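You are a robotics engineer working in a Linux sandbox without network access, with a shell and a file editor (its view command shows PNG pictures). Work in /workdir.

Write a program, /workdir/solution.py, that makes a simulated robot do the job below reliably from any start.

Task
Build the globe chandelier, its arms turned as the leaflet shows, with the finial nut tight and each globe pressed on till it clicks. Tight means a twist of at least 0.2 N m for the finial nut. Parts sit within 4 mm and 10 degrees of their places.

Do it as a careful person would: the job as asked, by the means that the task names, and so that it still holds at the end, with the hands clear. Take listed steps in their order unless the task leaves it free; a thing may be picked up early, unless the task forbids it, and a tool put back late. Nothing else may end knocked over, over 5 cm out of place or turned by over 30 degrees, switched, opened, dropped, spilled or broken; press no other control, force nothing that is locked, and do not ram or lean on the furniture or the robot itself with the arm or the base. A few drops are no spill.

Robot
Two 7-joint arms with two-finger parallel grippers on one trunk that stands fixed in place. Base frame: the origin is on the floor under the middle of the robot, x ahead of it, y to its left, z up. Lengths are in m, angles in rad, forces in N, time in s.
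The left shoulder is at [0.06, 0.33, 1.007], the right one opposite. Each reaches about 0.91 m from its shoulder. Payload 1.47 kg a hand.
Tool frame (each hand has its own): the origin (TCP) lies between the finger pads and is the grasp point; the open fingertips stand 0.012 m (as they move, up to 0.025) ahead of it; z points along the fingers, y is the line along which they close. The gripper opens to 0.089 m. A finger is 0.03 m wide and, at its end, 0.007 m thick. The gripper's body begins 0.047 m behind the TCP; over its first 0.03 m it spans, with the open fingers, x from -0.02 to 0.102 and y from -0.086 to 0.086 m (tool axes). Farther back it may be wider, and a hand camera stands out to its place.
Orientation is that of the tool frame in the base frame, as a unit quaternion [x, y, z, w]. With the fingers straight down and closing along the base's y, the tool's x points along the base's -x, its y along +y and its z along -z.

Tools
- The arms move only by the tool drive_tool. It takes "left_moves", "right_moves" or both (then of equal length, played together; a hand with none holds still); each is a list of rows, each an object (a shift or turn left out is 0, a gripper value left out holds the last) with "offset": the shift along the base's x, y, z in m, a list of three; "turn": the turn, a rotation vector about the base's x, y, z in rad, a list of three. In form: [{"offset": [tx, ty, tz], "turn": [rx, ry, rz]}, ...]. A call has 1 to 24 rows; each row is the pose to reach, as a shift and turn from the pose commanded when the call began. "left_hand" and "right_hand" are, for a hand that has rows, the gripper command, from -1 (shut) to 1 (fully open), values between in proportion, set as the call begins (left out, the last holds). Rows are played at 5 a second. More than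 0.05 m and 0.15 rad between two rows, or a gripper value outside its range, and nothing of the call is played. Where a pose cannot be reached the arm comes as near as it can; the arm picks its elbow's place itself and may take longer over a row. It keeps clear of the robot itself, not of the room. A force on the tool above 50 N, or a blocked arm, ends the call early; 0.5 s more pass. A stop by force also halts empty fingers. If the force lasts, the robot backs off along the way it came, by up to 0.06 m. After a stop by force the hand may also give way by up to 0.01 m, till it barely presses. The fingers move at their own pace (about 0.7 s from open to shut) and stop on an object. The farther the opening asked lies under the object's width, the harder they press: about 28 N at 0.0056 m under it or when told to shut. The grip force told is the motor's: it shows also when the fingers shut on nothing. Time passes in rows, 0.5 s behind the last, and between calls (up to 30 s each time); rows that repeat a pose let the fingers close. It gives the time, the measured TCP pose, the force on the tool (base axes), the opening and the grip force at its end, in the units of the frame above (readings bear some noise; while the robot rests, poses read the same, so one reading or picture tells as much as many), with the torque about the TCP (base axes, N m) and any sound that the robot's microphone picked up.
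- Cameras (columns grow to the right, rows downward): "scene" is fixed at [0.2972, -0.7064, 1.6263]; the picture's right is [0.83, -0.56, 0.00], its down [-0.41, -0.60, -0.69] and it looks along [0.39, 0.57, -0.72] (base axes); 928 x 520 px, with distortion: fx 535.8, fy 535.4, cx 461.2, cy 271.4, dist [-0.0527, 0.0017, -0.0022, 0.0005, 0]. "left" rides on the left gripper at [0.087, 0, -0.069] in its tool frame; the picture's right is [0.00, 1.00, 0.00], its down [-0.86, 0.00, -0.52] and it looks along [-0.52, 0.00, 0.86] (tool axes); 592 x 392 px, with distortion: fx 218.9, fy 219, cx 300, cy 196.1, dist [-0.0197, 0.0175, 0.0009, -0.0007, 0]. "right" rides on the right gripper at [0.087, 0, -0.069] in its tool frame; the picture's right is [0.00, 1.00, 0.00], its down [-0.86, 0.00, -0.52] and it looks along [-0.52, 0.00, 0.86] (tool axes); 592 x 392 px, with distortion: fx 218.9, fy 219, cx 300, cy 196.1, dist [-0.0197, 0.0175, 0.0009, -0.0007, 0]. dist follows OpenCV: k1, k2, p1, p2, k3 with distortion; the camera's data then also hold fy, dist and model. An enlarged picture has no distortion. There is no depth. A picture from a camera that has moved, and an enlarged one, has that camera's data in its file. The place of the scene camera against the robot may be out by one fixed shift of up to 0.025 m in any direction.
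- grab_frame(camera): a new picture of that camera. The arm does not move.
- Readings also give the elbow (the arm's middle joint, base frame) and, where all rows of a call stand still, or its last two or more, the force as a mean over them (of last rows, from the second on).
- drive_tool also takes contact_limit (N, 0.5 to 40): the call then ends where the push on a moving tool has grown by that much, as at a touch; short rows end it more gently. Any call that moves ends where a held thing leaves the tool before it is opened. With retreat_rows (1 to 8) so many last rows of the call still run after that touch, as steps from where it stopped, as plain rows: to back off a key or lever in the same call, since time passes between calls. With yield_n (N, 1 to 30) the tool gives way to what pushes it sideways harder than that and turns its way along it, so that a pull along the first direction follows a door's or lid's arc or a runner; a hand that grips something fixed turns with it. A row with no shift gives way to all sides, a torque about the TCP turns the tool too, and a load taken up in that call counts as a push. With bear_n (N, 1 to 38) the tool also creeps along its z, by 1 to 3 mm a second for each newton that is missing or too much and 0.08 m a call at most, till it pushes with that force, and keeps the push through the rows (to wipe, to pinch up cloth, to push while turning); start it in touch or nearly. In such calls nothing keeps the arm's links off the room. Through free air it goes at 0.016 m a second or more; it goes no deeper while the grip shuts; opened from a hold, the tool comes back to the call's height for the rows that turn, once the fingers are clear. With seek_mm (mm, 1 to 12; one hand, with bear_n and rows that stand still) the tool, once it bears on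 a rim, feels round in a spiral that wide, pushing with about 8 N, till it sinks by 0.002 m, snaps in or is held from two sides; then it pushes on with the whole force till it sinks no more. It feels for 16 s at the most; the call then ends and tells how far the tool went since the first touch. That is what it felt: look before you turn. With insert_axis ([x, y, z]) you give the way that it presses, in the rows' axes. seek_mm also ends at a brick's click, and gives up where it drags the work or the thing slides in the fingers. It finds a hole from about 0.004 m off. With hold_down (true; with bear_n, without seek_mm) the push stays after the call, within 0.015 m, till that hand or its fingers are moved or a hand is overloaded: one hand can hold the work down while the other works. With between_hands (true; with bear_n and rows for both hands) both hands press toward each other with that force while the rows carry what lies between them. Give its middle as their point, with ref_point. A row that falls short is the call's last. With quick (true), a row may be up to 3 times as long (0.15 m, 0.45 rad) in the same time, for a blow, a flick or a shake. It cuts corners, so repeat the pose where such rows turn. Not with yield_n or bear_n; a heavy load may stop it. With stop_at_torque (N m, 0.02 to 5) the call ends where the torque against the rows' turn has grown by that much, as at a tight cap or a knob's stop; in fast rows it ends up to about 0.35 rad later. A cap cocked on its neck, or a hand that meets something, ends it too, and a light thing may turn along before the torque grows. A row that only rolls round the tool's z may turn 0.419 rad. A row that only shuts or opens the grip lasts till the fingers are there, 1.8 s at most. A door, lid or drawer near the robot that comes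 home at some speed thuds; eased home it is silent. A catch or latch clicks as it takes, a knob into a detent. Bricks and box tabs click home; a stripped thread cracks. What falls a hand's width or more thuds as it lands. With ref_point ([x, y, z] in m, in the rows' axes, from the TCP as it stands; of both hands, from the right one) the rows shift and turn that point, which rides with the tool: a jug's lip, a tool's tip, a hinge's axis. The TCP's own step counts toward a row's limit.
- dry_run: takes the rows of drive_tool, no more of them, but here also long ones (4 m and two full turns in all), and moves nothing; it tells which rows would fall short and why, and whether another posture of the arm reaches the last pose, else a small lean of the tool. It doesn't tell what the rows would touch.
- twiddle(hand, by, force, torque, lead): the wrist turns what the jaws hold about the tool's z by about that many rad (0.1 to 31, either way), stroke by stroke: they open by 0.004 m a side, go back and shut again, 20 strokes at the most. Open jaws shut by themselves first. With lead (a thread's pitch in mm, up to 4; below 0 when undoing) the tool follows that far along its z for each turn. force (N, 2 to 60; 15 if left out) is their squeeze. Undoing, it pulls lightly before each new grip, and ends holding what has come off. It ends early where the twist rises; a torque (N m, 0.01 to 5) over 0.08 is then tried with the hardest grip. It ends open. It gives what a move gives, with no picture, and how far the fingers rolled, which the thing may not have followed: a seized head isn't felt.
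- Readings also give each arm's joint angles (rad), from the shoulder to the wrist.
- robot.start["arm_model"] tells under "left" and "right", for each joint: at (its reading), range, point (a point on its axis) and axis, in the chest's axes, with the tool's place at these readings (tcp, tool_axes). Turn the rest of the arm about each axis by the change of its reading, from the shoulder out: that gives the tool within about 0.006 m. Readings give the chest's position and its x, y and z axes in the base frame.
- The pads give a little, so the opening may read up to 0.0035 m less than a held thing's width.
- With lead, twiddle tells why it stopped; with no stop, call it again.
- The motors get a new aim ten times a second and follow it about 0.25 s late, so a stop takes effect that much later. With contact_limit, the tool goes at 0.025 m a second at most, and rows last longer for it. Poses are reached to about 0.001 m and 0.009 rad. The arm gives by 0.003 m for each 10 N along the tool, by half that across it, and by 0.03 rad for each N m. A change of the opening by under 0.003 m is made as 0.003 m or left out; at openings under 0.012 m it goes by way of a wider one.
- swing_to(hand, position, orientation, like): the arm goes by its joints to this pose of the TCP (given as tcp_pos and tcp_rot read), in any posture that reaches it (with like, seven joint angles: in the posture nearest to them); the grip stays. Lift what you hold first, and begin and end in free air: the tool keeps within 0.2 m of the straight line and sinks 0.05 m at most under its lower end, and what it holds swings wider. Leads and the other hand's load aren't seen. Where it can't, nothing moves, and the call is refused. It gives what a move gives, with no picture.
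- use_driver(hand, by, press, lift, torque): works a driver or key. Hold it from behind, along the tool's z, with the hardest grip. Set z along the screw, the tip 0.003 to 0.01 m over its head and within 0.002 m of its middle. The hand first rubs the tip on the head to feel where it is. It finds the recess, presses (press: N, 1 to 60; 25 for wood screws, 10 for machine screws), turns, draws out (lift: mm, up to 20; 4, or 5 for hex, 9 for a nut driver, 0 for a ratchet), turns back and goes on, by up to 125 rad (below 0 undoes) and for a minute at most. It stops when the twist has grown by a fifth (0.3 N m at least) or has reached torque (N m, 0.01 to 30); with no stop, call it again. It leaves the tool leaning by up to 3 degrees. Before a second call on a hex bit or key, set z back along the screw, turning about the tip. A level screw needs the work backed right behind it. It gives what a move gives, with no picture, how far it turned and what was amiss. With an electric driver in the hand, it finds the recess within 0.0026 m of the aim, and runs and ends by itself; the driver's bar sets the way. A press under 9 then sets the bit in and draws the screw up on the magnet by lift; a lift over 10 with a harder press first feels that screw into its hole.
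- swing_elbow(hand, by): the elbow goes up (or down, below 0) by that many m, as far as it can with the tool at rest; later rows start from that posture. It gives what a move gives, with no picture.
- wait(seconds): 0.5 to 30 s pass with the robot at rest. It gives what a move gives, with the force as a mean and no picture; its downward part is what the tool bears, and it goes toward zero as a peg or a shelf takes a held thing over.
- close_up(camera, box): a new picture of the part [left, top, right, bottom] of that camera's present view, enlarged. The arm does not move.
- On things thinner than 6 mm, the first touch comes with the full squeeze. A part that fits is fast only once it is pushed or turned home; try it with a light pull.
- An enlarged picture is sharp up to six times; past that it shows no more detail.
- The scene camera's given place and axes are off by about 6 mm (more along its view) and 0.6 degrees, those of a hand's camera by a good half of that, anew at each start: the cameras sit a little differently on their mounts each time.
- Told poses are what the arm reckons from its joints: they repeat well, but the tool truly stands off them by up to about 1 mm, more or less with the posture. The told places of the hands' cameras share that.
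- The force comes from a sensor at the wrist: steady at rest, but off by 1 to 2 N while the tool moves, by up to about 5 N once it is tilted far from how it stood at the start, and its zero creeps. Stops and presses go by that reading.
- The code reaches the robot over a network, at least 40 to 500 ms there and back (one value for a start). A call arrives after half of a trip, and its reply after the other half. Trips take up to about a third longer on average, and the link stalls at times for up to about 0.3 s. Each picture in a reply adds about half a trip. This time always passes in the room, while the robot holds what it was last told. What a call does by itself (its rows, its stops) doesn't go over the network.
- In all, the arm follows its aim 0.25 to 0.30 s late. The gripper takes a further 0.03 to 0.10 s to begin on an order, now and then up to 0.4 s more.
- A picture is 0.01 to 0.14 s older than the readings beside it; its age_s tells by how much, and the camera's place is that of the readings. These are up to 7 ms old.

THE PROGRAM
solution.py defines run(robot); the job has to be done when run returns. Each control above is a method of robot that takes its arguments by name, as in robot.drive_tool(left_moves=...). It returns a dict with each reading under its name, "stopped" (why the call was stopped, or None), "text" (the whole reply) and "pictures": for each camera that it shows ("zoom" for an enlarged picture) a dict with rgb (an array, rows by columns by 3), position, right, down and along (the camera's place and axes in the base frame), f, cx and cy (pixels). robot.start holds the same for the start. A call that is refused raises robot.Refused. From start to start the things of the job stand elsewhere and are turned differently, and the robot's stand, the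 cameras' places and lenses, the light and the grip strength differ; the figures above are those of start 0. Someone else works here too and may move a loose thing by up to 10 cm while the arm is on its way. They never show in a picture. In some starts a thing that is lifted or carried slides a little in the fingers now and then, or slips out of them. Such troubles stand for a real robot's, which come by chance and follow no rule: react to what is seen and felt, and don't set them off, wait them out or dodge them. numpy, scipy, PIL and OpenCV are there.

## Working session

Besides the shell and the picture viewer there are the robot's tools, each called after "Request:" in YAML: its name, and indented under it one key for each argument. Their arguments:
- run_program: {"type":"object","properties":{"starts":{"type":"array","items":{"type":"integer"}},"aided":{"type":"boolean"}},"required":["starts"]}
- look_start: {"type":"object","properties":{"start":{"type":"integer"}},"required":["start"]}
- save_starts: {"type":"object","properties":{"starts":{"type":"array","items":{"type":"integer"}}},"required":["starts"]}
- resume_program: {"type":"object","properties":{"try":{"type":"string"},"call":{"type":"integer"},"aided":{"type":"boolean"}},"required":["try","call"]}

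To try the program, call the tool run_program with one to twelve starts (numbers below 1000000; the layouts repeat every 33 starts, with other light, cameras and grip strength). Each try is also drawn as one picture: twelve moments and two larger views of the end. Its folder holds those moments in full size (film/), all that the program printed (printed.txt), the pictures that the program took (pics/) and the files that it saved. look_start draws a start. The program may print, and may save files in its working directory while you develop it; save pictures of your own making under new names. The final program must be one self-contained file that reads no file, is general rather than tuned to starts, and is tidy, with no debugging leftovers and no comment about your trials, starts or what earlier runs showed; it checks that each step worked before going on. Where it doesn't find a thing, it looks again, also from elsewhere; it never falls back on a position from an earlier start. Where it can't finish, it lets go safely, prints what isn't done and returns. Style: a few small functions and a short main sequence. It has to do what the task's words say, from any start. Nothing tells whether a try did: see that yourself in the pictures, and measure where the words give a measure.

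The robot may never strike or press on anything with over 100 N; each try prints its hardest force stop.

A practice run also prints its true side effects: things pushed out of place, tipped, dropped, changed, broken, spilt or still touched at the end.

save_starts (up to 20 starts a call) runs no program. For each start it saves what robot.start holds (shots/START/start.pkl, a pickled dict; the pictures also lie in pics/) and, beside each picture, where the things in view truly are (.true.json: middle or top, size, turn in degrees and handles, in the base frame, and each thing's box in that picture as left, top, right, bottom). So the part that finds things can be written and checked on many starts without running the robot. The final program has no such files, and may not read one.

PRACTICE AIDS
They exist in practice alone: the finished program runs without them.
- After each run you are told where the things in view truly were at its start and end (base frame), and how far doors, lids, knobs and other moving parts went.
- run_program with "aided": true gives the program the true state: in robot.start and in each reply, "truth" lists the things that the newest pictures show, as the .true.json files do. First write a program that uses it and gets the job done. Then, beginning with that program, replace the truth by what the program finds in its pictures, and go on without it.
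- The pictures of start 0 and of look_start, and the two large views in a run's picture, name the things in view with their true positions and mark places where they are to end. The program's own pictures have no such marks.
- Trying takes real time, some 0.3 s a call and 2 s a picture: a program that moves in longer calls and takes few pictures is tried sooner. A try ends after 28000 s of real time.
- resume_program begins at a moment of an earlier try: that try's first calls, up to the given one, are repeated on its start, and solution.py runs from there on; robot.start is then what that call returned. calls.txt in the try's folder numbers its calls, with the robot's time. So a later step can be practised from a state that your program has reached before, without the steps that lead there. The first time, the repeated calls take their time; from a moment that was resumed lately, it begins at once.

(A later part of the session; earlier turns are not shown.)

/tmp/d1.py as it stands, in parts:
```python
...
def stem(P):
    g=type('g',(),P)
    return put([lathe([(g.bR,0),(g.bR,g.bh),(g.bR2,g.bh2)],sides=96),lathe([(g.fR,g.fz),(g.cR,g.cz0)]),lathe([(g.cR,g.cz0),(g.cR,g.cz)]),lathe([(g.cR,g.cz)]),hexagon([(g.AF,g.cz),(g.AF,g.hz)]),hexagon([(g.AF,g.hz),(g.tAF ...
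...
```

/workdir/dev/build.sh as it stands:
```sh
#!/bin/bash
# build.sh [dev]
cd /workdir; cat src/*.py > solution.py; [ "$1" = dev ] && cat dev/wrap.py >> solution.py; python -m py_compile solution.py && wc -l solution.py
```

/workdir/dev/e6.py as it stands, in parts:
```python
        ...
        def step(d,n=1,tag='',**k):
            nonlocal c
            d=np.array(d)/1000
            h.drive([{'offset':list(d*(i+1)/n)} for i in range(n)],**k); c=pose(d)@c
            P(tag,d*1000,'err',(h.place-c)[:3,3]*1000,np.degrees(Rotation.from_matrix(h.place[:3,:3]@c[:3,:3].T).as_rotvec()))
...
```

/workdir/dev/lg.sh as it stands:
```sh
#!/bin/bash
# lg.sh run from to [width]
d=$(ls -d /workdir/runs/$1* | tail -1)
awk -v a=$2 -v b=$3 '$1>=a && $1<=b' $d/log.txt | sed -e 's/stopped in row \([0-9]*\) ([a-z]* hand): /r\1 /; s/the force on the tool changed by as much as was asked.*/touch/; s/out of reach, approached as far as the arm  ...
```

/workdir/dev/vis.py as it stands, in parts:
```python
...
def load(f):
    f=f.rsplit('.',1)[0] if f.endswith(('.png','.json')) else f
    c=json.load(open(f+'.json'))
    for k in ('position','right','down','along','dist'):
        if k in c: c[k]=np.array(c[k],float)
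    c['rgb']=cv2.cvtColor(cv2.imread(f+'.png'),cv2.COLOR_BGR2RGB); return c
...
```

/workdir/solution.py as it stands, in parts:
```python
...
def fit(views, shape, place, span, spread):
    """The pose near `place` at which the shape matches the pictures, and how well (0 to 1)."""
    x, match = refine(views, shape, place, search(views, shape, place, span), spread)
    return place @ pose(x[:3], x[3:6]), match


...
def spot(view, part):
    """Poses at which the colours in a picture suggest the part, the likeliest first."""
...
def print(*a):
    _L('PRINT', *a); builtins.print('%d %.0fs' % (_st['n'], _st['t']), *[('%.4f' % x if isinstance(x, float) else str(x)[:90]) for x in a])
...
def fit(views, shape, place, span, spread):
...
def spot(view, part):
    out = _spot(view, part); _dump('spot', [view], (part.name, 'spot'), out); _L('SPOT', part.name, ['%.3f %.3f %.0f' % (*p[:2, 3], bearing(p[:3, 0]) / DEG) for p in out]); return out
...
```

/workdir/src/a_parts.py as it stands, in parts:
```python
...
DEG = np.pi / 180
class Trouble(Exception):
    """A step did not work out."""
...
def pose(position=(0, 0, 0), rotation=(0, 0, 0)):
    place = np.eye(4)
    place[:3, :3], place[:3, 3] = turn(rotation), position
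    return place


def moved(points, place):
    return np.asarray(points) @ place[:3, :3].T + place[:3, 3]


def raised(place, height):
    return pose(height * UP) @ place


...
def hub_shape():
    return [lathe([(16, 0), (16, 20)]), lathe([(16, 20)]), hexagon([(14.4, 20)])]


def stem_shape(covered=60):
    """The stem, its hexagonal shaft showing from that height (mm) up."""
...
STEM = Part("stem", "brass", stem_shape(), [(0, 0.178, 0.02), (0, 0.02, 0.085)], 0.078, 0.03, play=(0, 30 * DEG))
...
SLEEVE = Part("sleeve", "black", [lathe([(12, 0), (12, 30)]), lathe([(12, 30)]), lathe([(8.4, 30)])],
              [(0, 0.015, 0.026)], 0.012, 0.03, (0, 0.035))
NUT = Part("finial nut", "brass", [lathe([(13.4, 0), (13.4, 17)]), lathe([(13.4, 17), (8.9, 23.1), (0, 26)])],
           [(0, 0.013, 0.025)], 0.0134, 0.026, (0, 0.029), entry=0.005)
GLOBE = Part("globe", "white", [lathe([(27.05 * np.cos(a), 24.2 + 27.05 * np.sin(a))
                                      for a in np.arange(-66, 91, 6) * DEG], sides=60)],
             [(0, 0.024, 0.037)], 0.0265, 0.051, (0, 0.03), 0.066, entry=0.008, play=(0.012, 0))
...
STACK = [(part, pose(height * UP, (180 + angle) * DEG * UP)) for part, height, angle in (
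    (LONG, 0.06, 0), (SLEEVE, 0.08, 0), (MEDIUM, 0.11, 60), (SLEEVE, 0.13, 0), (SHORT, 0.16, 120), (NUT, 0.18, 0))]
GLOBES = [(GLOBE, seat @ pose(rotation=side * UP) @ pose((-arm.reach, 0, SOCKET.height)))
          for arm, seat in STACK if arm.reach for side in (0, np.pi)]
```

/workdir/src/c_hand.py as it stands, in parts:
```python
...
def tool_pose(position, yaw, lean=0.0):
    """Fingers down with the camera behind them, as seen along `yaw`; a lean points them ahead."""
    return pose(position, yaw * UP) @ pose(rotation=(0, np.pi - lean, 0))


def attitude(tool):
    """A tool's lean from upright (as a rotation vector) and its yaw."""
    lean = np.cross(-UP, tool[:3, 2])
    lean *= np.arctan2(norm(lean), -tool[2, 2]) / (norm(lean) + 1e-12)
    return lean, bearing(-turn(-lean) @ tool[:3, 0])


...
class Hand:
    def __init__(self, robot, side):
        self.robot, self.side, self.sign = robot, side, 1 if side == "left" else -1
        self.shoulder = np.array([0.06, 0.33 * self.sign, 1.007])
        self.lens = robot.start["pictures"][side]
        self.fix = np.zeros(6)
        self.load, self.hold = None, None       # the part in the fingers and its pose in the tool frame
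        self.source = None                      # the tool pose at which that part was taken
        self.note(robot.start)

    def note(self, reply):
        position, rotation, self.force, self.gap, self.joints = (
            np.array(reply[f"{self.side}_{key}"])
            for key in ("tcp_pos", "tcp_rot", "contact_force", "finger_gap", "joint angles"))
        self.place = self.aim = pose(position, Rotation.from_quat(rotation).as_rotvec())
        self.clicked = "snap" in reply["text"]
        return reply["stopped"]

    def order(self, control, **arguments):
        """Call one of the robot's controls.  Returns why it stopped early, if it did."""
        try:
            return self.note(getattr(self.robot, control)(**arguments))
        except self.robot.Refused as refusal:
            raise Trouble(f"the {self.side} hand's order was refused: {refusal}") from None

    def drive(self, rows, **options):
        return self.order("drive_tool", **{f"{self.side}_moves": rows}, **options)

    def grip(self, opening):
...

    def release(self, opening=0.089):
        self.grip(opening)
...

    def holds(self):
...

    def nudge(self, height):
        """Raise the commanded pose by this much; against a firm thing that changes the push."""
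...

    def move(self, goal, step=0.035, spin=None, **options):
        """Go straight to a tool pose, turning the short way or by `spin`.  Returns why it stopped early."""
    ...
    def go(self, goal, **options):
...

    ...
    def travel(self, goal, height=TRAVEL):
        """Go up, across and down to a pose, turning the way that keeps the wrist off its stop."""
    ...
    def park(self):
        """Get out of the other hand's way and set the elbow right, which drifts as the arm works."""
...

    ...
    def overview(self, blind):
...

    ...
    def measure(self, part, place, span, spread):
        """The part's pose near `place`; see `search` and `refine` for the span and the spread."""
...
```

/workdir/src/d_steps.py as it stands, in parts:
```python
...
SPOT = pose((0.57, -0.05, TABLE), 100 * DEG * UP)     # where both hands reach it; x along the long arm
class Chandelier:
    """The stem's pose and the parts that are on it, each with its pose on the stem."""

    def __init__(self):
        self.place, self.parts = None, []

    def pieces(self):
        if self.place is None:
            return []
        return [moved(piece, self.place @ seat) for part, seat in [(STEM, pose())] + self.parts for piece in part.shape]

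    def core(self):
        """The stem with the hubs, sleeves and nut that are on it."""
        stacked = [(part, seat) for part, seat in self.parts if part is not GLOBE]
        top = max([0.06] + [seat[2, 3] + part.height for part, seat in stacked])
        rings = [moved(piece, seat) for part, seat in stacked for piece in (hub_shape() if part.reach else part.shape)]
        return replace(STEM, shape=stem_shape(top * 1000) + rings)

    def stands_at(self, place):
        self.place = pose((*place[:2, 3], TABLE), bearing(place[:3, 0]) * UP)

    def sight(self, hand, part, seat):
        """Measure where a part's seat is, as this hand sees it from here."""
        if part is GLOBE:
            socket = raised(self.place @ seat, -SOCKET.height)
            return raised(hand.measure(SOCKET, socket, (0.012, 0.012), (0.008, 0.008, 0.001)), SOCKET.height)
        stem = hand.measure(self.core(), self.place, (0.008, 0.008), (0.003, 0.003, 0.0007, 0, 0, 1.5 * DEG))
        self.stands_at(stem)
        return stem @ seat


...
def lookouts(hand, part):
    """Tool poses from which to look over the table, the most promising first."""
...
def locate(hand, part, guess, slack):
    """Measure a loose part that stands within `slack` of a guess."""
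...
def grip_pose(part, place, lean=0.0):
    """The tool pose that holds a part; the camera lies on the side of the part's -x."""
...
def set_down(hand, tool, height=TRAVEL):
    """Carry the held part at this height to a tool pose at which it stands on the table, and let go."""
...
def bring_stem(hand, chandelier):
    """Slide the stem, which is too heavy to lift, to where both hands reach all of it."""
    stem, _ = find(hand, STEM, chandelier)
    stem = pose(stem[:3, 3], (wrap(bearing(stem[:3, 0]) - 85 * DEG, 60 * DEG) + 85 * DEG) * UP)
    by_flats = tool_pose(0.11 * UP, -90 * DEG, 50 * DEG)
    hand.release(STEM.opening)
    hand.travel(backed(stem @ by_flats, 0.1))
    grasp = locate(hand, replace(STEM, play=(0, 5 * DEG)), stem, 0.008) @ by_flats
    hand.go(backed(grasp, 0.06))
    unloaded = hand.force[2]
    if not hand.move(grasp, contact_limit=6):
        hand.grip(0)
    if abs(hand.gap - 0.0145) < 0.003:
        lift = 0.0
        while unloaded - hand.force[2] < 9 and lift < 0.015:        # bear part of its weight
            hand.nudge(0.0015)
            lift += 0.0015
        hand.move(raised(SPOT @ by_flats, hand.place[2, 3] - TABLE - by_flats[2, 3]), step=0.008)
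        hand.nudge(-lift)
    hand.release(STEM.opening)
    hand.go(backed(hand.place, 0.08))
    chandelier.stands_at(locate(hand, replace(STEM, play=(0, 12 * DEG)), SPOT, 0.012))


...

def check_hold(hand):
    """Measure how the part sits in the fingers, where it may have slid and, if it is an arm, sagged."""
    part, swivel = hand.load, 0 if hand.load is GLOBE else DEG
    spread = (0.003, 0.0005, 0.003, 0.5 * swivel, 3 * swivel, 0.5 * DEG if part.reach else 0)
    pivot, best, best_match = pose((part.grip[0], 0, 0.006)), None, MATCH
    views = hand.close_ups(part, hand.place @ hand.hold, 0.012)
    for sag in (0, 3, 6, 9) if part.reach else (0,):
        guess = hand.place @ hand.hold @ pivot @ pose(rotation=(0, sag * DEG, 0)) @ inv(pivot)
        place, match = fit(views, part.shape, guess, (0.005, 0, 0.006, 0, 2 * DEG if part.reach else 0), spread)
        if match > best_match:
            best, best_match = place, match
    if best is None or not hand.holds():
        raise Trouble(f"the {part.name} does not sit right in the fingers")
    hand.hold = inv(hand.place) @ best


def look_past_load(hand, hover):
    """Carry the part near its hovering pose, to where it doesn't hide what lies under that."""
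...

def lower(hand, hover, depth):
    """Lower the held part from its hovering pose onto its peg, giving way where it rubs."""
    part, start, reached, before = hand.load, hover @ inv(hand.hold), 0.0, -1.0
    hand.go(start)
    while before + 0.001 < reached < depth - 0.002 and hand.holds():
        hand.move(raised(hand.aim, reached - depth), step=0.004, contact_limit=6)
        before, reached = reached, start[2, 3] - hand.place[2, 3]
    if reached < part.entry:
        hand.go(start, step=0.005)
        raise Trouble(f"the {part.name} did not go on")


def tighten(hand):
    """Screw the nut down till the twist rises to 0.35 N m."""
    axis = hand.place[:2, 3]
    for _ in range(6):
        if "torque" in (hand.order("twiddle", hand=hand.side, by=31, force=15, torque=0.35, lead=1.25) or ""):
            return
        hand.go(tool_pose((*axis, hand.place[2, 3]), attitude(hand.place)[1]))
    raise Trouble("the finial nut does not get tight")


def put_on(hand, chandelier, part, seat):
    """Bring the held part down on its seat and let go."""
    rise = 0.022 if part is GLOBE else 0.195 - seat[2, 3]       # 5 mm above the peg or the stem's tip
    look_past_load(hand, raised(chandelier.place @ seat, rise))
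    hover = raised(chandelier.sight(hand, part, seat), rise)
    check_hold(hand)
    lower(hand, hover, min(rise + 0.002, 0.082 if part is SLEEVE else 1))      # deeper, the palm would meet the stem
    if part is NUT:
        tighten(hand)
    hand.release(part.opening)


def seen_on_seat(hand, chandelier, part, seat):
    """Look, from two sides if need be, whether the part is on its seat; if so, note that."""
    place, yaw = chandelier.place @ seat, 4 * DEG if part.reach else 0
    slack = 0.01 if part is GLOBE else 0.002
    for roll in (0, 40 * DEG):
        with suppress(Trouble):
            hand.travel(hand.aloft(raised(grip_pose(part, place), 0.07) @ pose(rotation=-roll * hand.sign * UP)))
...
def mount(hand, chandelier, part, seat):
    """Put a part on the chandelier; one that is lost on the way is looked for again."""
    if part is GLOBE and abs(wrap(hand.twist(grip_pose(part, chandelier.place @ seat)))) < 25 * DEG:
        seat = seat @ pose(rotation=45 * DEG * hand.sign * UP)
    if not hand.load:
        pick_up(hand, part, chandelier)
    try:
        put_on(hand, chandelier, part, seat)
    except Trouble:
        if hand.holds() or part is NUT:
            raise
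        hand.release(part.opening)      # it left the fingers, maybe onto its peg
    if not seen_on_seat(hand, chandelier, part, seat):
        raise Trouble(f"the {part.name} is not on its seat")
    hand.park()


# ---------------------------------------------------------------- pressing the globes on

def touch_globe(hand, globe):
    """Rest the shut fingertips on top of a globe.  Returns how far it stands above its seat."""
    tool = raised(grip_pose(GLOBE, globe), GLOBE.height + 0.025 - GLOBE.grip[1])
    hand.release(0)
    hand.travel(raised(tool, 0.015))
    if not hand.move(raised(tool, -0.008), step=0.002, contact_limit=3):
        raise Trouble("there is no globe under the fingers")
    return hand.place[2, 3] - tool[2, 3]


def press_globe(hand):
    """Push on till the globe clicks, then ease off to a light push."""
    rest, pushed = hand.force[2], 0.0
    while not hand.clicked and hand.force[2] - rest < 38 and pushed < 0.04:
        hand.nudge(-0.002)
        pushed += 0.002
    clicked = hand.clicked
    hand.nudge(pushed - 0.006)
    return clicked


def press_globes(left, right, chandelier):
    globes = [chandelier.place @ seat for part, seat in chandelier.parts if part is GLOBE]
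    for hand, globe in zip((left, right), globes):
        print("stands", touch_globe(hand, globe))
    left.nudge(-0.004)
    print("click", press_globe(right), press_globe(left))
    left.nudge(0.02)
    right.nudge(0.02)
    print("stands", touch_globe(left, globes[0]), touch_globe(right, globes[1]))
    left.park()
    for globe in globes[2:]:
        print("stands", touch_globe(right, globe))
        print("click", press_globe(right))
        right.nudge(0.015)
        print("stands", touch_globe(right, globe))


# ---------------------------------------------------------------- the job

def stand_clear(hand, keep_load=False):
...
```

View /workdir/runs/014_start5/film.png

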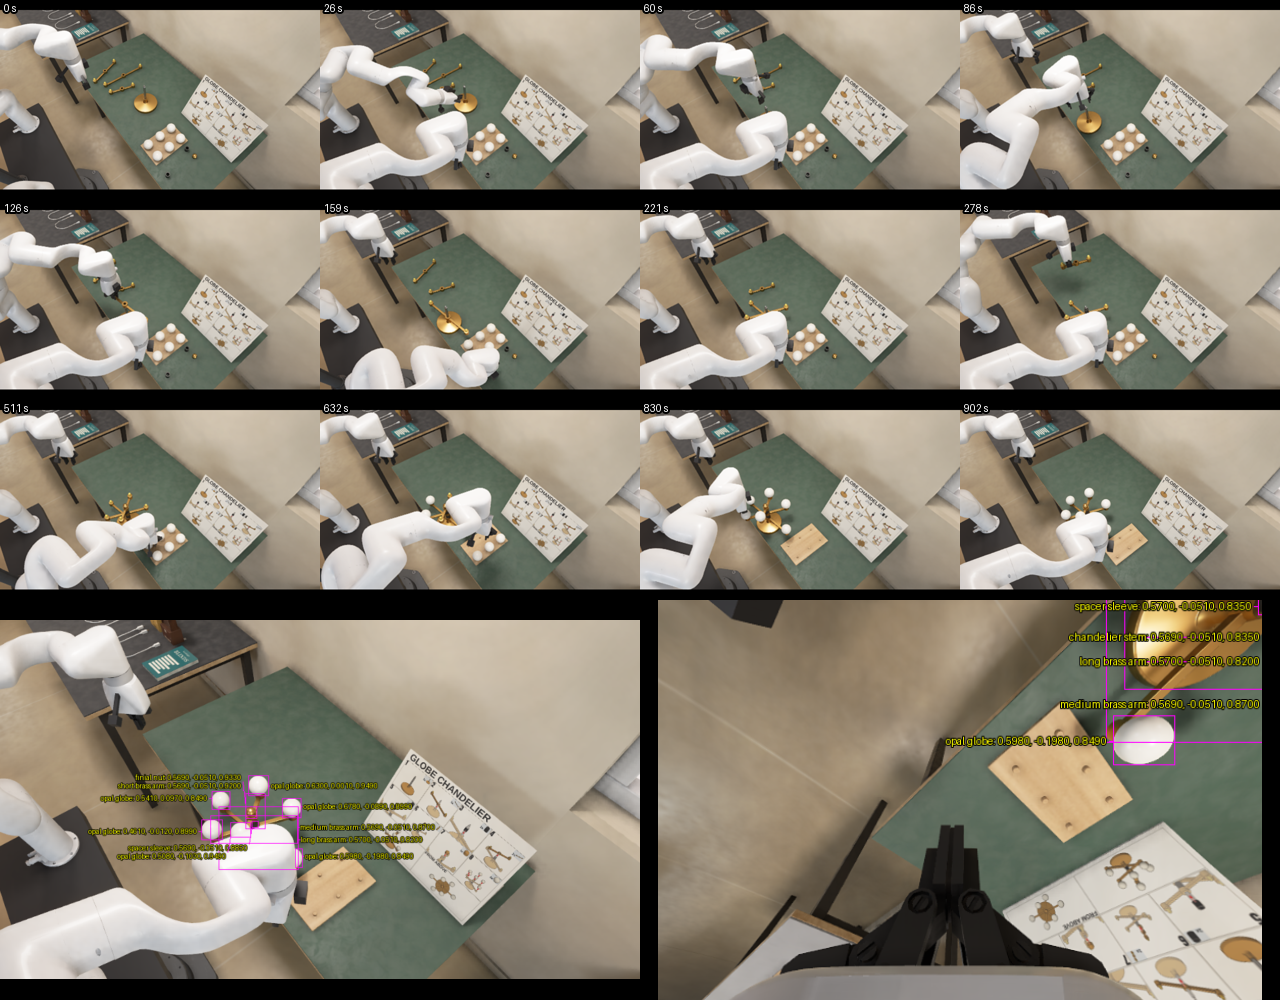

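```bash
cd /workdir && dev/lg.sh 014_start5 470 520 200 | cut -c1-190 | sed -e 's/ T \[[^]]*\]//'
```

```text
470 851s r press_globes [ 0.6785 -0.0911 0.9594] y160 l0.2 F [-0.2,-0.5,0.0] g 0.0 q 0.4 0.7 0.7 
471 851s r grip<release [ 0.6785 -0.0911 0.9598] y160 l0.2 F [-0.2,-0.3,-0.2] g 0.0 q 0.4 0.7 0.7 
472 852s r travel<touch_globe [ 0.6727 -0.0929 1.0147] y160 l0.2 F [-0.3,-0.2,-0.5] g 0.0 q 0.4 0.8 0.7 
473 854s r travel<touch_globe [ 0.6786 -0.0904 0.9654] y161 l0.2 F [0.2,0.0,0.1] g 0.0 q 0.4 0.7 0.7 
474 856s r touch_globe<press_globes [ 0.6785 -0.0898 0.9496] y161 l0.2 F [-0.4,-0.6,0.3] g 0.0 q 0.4 0.7 0.7 STOP r10 touch
474 856s PRINT stands -0.000400000000000178
475 857s r grip<release [ 0.6786 -0.0898 0.9497] y161 l0.2 F [-0.2,-0.4,0.2] g 0.0 q 0.4 0.7 0.7 
476 858s r travel<touch_globe [ 0.6739 -0.0921 1.015 ] y161 l0.3 F [0.0,-0.3,0.0] g 0.0 q 0.4 0.8 0.7 
477 863s r travel<touch_globe [ 0.5278 -0.1013 1.0146] y-28 l0.3 F [0.0,-0.3,-0.1] g 0.0 q 0.1 0.2 -2.2 
478 864s r travel<touch_globe [ 0.5075 -0.1028 1.0147] y-4 l0.4 F [0.0,-0.1,-0.2] g 0.0 q 0.1 0.1 -2.6 
479 867s r touch_globe<press_globes [ 0.5076 -0.1028 1.0008] y-5 l0.3 F [-0.2,-0.3,0.4] g 0.0 q 0.1 0.1 -2.6 STOP r9 touch
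479 867s PRINT stands 0.0007999999999999119
480 868s r press_globe<press_globes [ 0.5077 -0.1027 1.0007] y-5 l0.4 F [-0.6,-0.6,3.1] g 0.0 q 0.1 0.1 -2.6 
481 868s r press_globe<press_globes [ 0.5079 -0.1025 1.0006] y-5 l0.4 F [-1.7,-1.3,6.2] g 0.0 q 0.1 0.1 -2.6 
482 869s r press_globe<press_globes [ 0.5081 -0.1024 1.0006] y-5 l0.5 F [-2.9,-1.8,9.2] g 0.0 q 0.1 0.1 -2.6 
483 870s r press_globe<press_globes [ 0.5081 -0.1026 1.0005] y-5 l0.6 F [-2.9,-1.5,11.7] g 0.0 q 0.1 0.1 -2.6 
484 871s r press_globe<press_globes [ 0.5087 -0.1021 1.0002] y-5 l0.8 F [-2.5,-2.9,14.1] g 0.0 q 0.1 0.1 -2.6 
485 872s r press_globe<press_globes [ 0.5083 -0.1025 0.9993] y-5 l0.7 F [-4.4,-3.5,16.3] g 0.0 q 0.1 0.1 -2.6 {'heard': 'snap'}
486 872s r press_globe<press_globes [ 0.5074 -0.1029 0.9994] y-5 l0.5 F [-3.4,-2.1,8.1] g 0.0 q 0.1 0.1 -2.6 
486 872s PRINT click True
487 873s r press_globes [ 0.5076 -0.1025 1.0094] y-5 l0.3 F [-0.2,-0.3,-0.3] g 0.0 q 0.1 0.1 -2.6 
488 874s r grip<release [ 0.5077 -0.1024 1.0095] y-5 l0.4 F [-0.3,-0.3,-0.3] g 0.0 q 0.1 0.1 -2.6 
489 875s r travel<touch_globe [ 0.5075 -0.1023 1.0153] y-5 l0.4 F [0.0,-0.3,-0.4] g 0.0 q 0.1 0.1 -2.6 
490 878s r touch_globe<press_globes [ 0.5077 -0.1026 0.9994] y-5 l0.3 F [-0.2,-0.4,0.4] g 0.0 q 0.1 0.1 -2.6 STOP r10 touch
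490 878s PRINT stands -0.0006000000000000449
491 878s r grip<release [ 0.5077 -0.1025 0.9994] y-5 l0.3 F [-0.1,-0.5,0.1] g 0.0 q 0.1 0.1 -2.6 
492 879s r travel<touch_globe [ 0.5078 -0.1026 1.0148] y-5 l0.3 F [0.2,-0.4,-0.3] g 0.0 q 0.1 0.1 -2.6 
493 883s r travel<touch_globe [ 0.6286 -0.001 1.015 ] y-139 l0.3 F [0.0,-0.5,0.0] g 0.0 q 0.5 0.8 -0.2 
494 886s r touch_globe<press_globes [ 0.6302 -0.0003 1.0007] y-139 l0.3 F [-0.3,-0.1,-0.1] g 0.0 q 0.5 0.8 -0.2 STOP r10 touch
494 886s PRINT stands 0.0006999999999999229
495 886s r press_globe<press_globes [ 0.6302 -0.0002 1.0006] y-139 l0.1 F [-0.3,-0.1,2.1] g 0.0 q 0.5 0.7 -0.2 
496 887s r press_globe<press_globes [ 0.6303 -0.0002 1.0005] y-139 l0.1 F [-0.6,-0.3,4.1] g 0.0 q 0.5 0.7 -0.2 
497 888s r press_globe<press_globes [ 0.6305 -0.0002 1.0005] y-139 l0.3 F [-1.1,-0.7,6.2] g 0.0 q 0.5 0.7 -0.2 
498 889s r press_globe<press_globes [ 0.6307 -0.0001 1.0004] y-139 l0.4 F [-1.9,-1.2,8.6] g 0.0 q 0.5 0.7 -0.2 
499 890s r press_globe<press_globes [ 0.6308 -0.0002 1.0006] y-139 l0.4 F [-2.6,-1.4,10.9] g 0.0 q 0.5 0.7 -0.2 
500 890s r press_globe<press_globes [0.631 0. 1.0005] y-139 l0.5 F [-3.0,-1.8,13.3] g 0.0 q 0.5 0.7 -0.2 
501 891s r press_globe<press_globes [0.6309 0.0001 1.0003] y-139 l0.7 F [-2.7,-1.2,15.8] g 0.0 q 0.5 0.7 -0.2 
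502 892s r press_globe<press_globes [ 0.6308 -0.0002 0.9992] y-139 l0.5 F [-3.7,-2.4,15.6] g 0.0 q 0.5 0.7 -0.2 {'heard': 'snap'}
503 893s r press_globe<press_globes [ 0.6308 -0.0002 0.9993] y-139 l0.1 F [-1.6,-1.1,5.7] g 0.0 q 0.5 0.7 -0.2 
503 893s PRINT click True
504 894s r press_globes [ 0.6305 -0.0003 1.0095] y-139 l0.1 F [-0.1,-0.4,0.0] g 0.0 q 0.5 0.8 -0.2 
505 895s r grip<release [ 0.6305 -0.0003 1.0093] y-139 l0.3 F [0.0,-0.5,-0.4] g 0.0 q 0.5 0.8 -0.2 
506 896s r travel<touch_globe [ 0.6282 -0.0014 1.0142] y-139 l0.3 F [-0.3,-0.6,-0.7] g 0.0 q 0.5 0.8 -0.2 
507 898s r touch_globe<press_globes [0.6307 0.0003 0.9997] y-140 l0.2 F [-0.4,-0.4,0.7] g 0.0 q 0.5 0.8 -0.1 STOP r11 touch
507 898s PRINT stands -0.00029999999999996696
508 899s r travel<park [ 0.6281 -0.0014 1.0142] y-140 l0.3 F [0.2,-0.3,-0.4] g 0.0 q 0.5 0.7 -0.1 
509 902s r travel<park [ 0.4594 -0.3601 1.0297] y-45 l0.6 F [0.1,-0.6,-0.4] g 0.0 q 0.0 -0.3 -2.4 
```

```bash
cd /workdir && cp -r src dev/src_014 && python - <<'EOF'
import re
def sub(path, old, new):
    s = open(path).read(); assert s.count(old) == 1, (path, old, s.count(old)); open(path, 'w').write(s.replace(old, new))
A, C, D = 'src/a_parts.py', 'src/c_hand.py', 'src/d_steps.py'
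sub(A, "(0, 0.029), entry=0.005)", "(0, 0.029), entry=0.0)")
sub(C, '''        self.note(robot.start)
''', '''        self.clicked = False                    # whether a click was heard since this was last cleared
        self.note(robot.start)
''')
sub(C, '''self.clicked = "snap" in reply["text"]''', '''self.clicked |= "snap" in reply["text"]''')
sub(D, '''    """The stem's pose and the parts that are on it, each with its pose on the stem."""

    def __init__(self):
        self.place, self.parts = None, []

    def pieces(self):
        if self.place is None:
            return []
        return [moved(piece, self.place @ seat) for part, seat in [(STEM, pose())] + self.parts for piece in part.shape]

    def core(self):
        """The stem with the hubs, sleeves and nut that are on it."""
        stacked = [(part, seat) for part, seat in self.parts if part is not GLOBE]
        top = max([0.06] + [seat[2, 3] + part.height for part, seat in stacked])
        rings = [moved(piece, seat) for part, seat in stacked for piece in (hub_shape() if part.reach else part.shape)]
        return replace(STEM, shape=stem_shape(top * 1000) + rings)
''', '''    """The stem's pose and the parts that are on it, each with its pose on the stem."""

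    def __init__(self):
        self.place, self.parts = None, []
        self.clicked = set()        # numbers of the globes that have clicked home

    def globes(self):
        return [self.place @ seat for part, seat in self.parts if part is GLOBE]

    def model(self, whole=False):
        """The stem with all that is on it, or only with the hubs, sleeves and nut."""
        stacked = STACK[:len(self.parts)]
        top = max([0.06] + [seat[2, 3] + part.height for part, seat in stacked])
        added = [moved(piece, seat) for part, seat in (self.parts if whole else stacked)
                 for piece in (hub_shape() if part.reach and not whole else part.shape)]
        return replace(STEM, shape=stem_shape(top * 1000) + added, play=(0, 12 * DEG))

    def pieces(self):
        return [] if self.place is None else [moved(piece, self.place) for piece in self.model(whole=True).shape]

    def undone(self):
        missing = [f"putting on the {part.name}" for part, _ in (STACK + GLOBES)[len(self.parts):]]
        return missing + [f"pressing on globe {k + 1}" for k in range(len(GLOBES)) if k not in self.clicked]
''')
sub(D, '''        stem = hand.measure(self.core(), self.place, (0.008, 0.008), (0.003, 0.003, 0.0007, 0, 0, 1.5 * DEG))
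''', '''        stem = hand.measure(self.model(), self.place, (0.008, 0.008), (0.003, 0.003, 0.0007, 0, 0, 1.5 * DEG))
''')
sub(D, '''    chandelier.stands_at(locate(hand, replace(STEM, play=(0, 12 * DEG)), SPOT, 0.012))
''', '''    chandelier.stands_at(locate(hand, chandelier.model(), SPOT, 0.012))


def survey(hand, chandelier):
    """Find the chandelier anew, as it may have been moved."""
    for lookout in lookouts(hand, STEM):
        hand.travel(lookout)
        guesses = [pose(guess[:3, 3] - chandelier.place[:3, 3]) for guess in spot(hand.overview([]), STEM)]
        for shift in [pose()] + guesses:
            with suppress(Trouble):
                return chandelier.stands_at(locate(hand, chandelier.model(True), shift @ chandelier.place, 0.018))
    raise Trouble("the stem is nowhere to be seen")
''')
sub(D, '''    spread = (0.003, 0.0005, 0.003, 0.5 * swivel, 3 * swivel, 0.5 * DEG if part.reach else 0)
''', '''    span = (0.005, 0, 0.006, 0, 2 * DEG) if part.reach else (0.005, 0.002, 0.006)
    spread = (0.003, 0.0007, 0.003, 0.5 * swivel, 3 * swivel, 0.5 * DEG if part.reach else 0)
''')
sub(D, "fit(views, part.shape, guess, (0.005, 0, 0.006, 0, 2 * DEG if part.reach else 0), spread)", "fit(views, part.shape, guess, span, spread)")
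s = open(D).read()
i, j = s.index('def lower('), s.index('def put_on(')
s = s[:i] + '''def lower(hand, hover, depth):
    """Lower the held part from its hovering pose onto its peg, giving way sideways where it catches."""
    part, start, reached, stalls = hand.load, hover @ inv(hand.hold), 0.0, 0
    hand.go(start)
    free = hand.force
    while reached < depth - 0.002 and stalls < (3 if reached < part.entry else 1) and hand.holds():
        if stalls:
            hand.move(pose(np.clip((hand.force - free) * 0.0005, -0.001, 0.001) * (1, 1, 0)) @ hand.aim)
        hand.move(raised(hand.aim, reached - depth), step=0.004, contact_limit=6)
        before, reached = reached, start[2, 3] - hand.place[2, 3]
        stalls = stalls + 1 if reached < before + 0.001 else 0
    if reached < part.entry:
        hand.go(start, step=0.005)
        raise Trouble(f"the {part.name} did not go on")


def start_thread(hand):
    """Turn the nut back and then on under a light push, and try with a light pull whether it has caught."""
    middle = (hand.place @ hand.hold - hand.place)[:3, 3]
    angles = np.append(np.arange(0.3, 1, 0.3), np.arange(0.6, -3.1, -0.3))
    hand.drive([{"turn": [0, 0, angle]} for angle in angles], ref_point=list(middle), bear_n=3)
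    height = hand.place[2, 3]
    hand.nudge(0.006)
    if hand.place[2, 3] - height > 0.002 or not hand.holds():
        raise Trouble("the finial nut has not caught its thread")
    hand.nudge(-0.004)


def tighten(hand):
    """Screw the nut down till the twist rises to 0.35 N m."""
    axis = hand.place[:2, 3]
    for _ in range(6):
        if "torque" in (hand.order("twiddle", hand=hand.side, by=31, force=15, torque=0.35, lead=1.25) or ""):
            return
        if hand.gap < 2 * NUT.radius - 0.004:
            break
        hand.go(tool_pose((*axis, hand.place[2, 3]), attitude(hand.place)[1]))
    raise Trouble("the finial nut does not get tight")


''' + s[j:]
open(D, 'w').write(s)
sub(D, '''    check_hold(hand)
    lower(hand, hover, min(rise + 0.002, 0.082 if part is SLEEVE else 1))      # deeper, the palm would meet the stem
    if part is NUT:
''', '''    check_hold(hand)
    hand.clicked = False
    lower(hand, hover, min(rise + 0.002, 0.082 if part is SLEEVE else 1))      # deeper, the palm would meet the stem
    if part is NUT:
        start_thread(hand)
''')
sub(D, '''        if hand.holds() or part is NUT:
            raise
''', '''        if hand.holds() or part is NUT or norm((hand.place - chandelier.place @ seat)[:2, 3]) > 0.15:
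            raise
''')
sub(D, '''        raise Trouble(f"the {part.name} is not on its seat")
    hand.park()
''', '''        raise Trouble(f"the {part.name} is not on its seat")
    if part is GLOBE and hand.clicked:
        chandelier.clicked.add(len(chandelier.globes()) - 1)
    hand.park()
''')
s = open(D).read()
i = s.index('def touch_globe(')
s = s[:i] + '''def touch_globe(hand, globe):
    """Rest the shut fingertips on top of a globe."""
    tool = raised(grip_pose(GLOBE, globe), GLOBE.height + 0.025 - GLOBE.grip[1])
    hand.release(0)
    hand.travel(raised(tool, 0.015))
    if not hand.move(raised(tool, -0.008), step=0.002, contact_limit=3):
        raise Trouble("there is no globe under the fingers")


def press_globe(hand, chandelier, number):
    """Push on the globe under the fingertips till it clicks, then ease off to a light push."""
    rest, height, pushed, hand.clicked = hand.force[2], hand.place[2, 3], 0.0, number in chandelier.clicked
    while not hand.clicked and hand.force[2] - rest < 38 and height - hand.place[2, 3] < 0.006 and pushed < 0.05:
        hand.nudge(-0.002)
        pushed += 0.002
    hand.nudge(pushed - 0.006)
    if not hand.clicked:
        raise Trouble(f"globe {number + 1} does not click")
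    chandelier.clicked.add(number)


def press_pair(right, chandelier, left):
    """Press on the long arm's globes; each hand holds its end down, or the chandelier would tip."""
    try:
        for hand, globe in zip((left, right), chandelier.globes()):
            touch_globe(hand, globe)
        left.nudge(-0.004)
        press_globe(right, chandelier, 1)
        press_globe(left, chandelier, 0)
    finally:
        for hand in (left, right):
            hand.nudge(0.02)
        left.park()


def press_single(hand, chandelier, number):
    if number not in chandelier.clicked:
        touch_globe(hand, chandelier.globes()[number])
        press_globe(hand, chandelier, number)
        hand.nudge(0.015)


# ---------------------------------------------------------------- the job

def stand_clear(hand, keep_load=False):
    """Put back what the hand holds, unless it is to keep it, and park it."""
    if hand.holds() and not keep_load:
        set_down(hand, hand.source)
    elif hand.load and not hand.holds():
        hand.release(hand.load.opening)
    hand.park()


def persist(step, hand, chandelier, *arguments):
    """Try a step several times; after every second failure, put the part back and look at things afresh."""
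    for attempt in range(7):
        try:
            return step(hand, chandelier, *arguments)
        except Trouble as trouble:
            print(f"Trying again: {trouble}.")
            with suppress(Trouble):
                stand_clear(hand, keep_load=attempt % 2 == 0)
                if attempt % 2 and chandelier.place is not None:
                    survey(hand, chandelier)
    return step(hand, chandelier, *arguments)


def run(robot):
    left, right, chandelier = Hand(robot, "left"), Hand(robot, "right"), Chandelier()
    try:
        for hand in (right, left):
            hand.park()
        persist(bring_stem, left, chandelier)
        for hand in (left, right):
            persist(calibrate, hand, chandelier)
        for part, seat in STACK + GLOBES:
            persist(mount, left if part.reach else right, chandelier, part, seat)
        persist(press_pair, right, chandelier, left)
        for number in range(2, len(GLOBES)):
            persist(press_single, right, chandelier, number)
        print("The chandelier is built.")
    except Trouble as trouble:
        print(f"Stopped: {trouble}. Not done: {', '.join(chandelier.undone())}.")
    for hand in (left, right):
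        with suppress(Trouble):
            stand_clear(hand)
'''
open(D, 'w').write(s)
EOF
dev/build.sh dev; python -c "
import solution as s
c=s.Chandelier(); c.place=s.SPOT; c.parts=list(s.STACK+s.GLOBES[:2]); print(len(c.pieces()), len(c.model().shape), c.undone())"
```

```text
982 solution.py
52 20 ['putting on the globe', 'putting on the globe', 'putting on the globe', 'putting on the globe', 'pressing on globe 1', 'pressing on globe 2', 'pressing on globe 3', 'pressing on globe 4', 'pressing on globe 5', 'pressing on globe 6']
```

```bash
cd /workdir && python - <<'EOF'
def sub(path, old, new):
    s = open(path).read(); assert s.count(old) == 1, (path, old, s.count(old)); open(path, 'w').write(s.replace(old, new))
D='src/d_steps.py'
sub(D, '''    check_hold(hand)
    hand.clicked = False
''', '''    check_hold(hand)
''')
sub(D, '''    look_past_load(hand, raised(chandelier.place @ seat, rise))
''', '''    hand.clicked = False
    look_past_load(hand, raised(chandelier.place @ seat, rise))
''')
EOF
dev/build.sh dev
```

```text
982 solution.py
```

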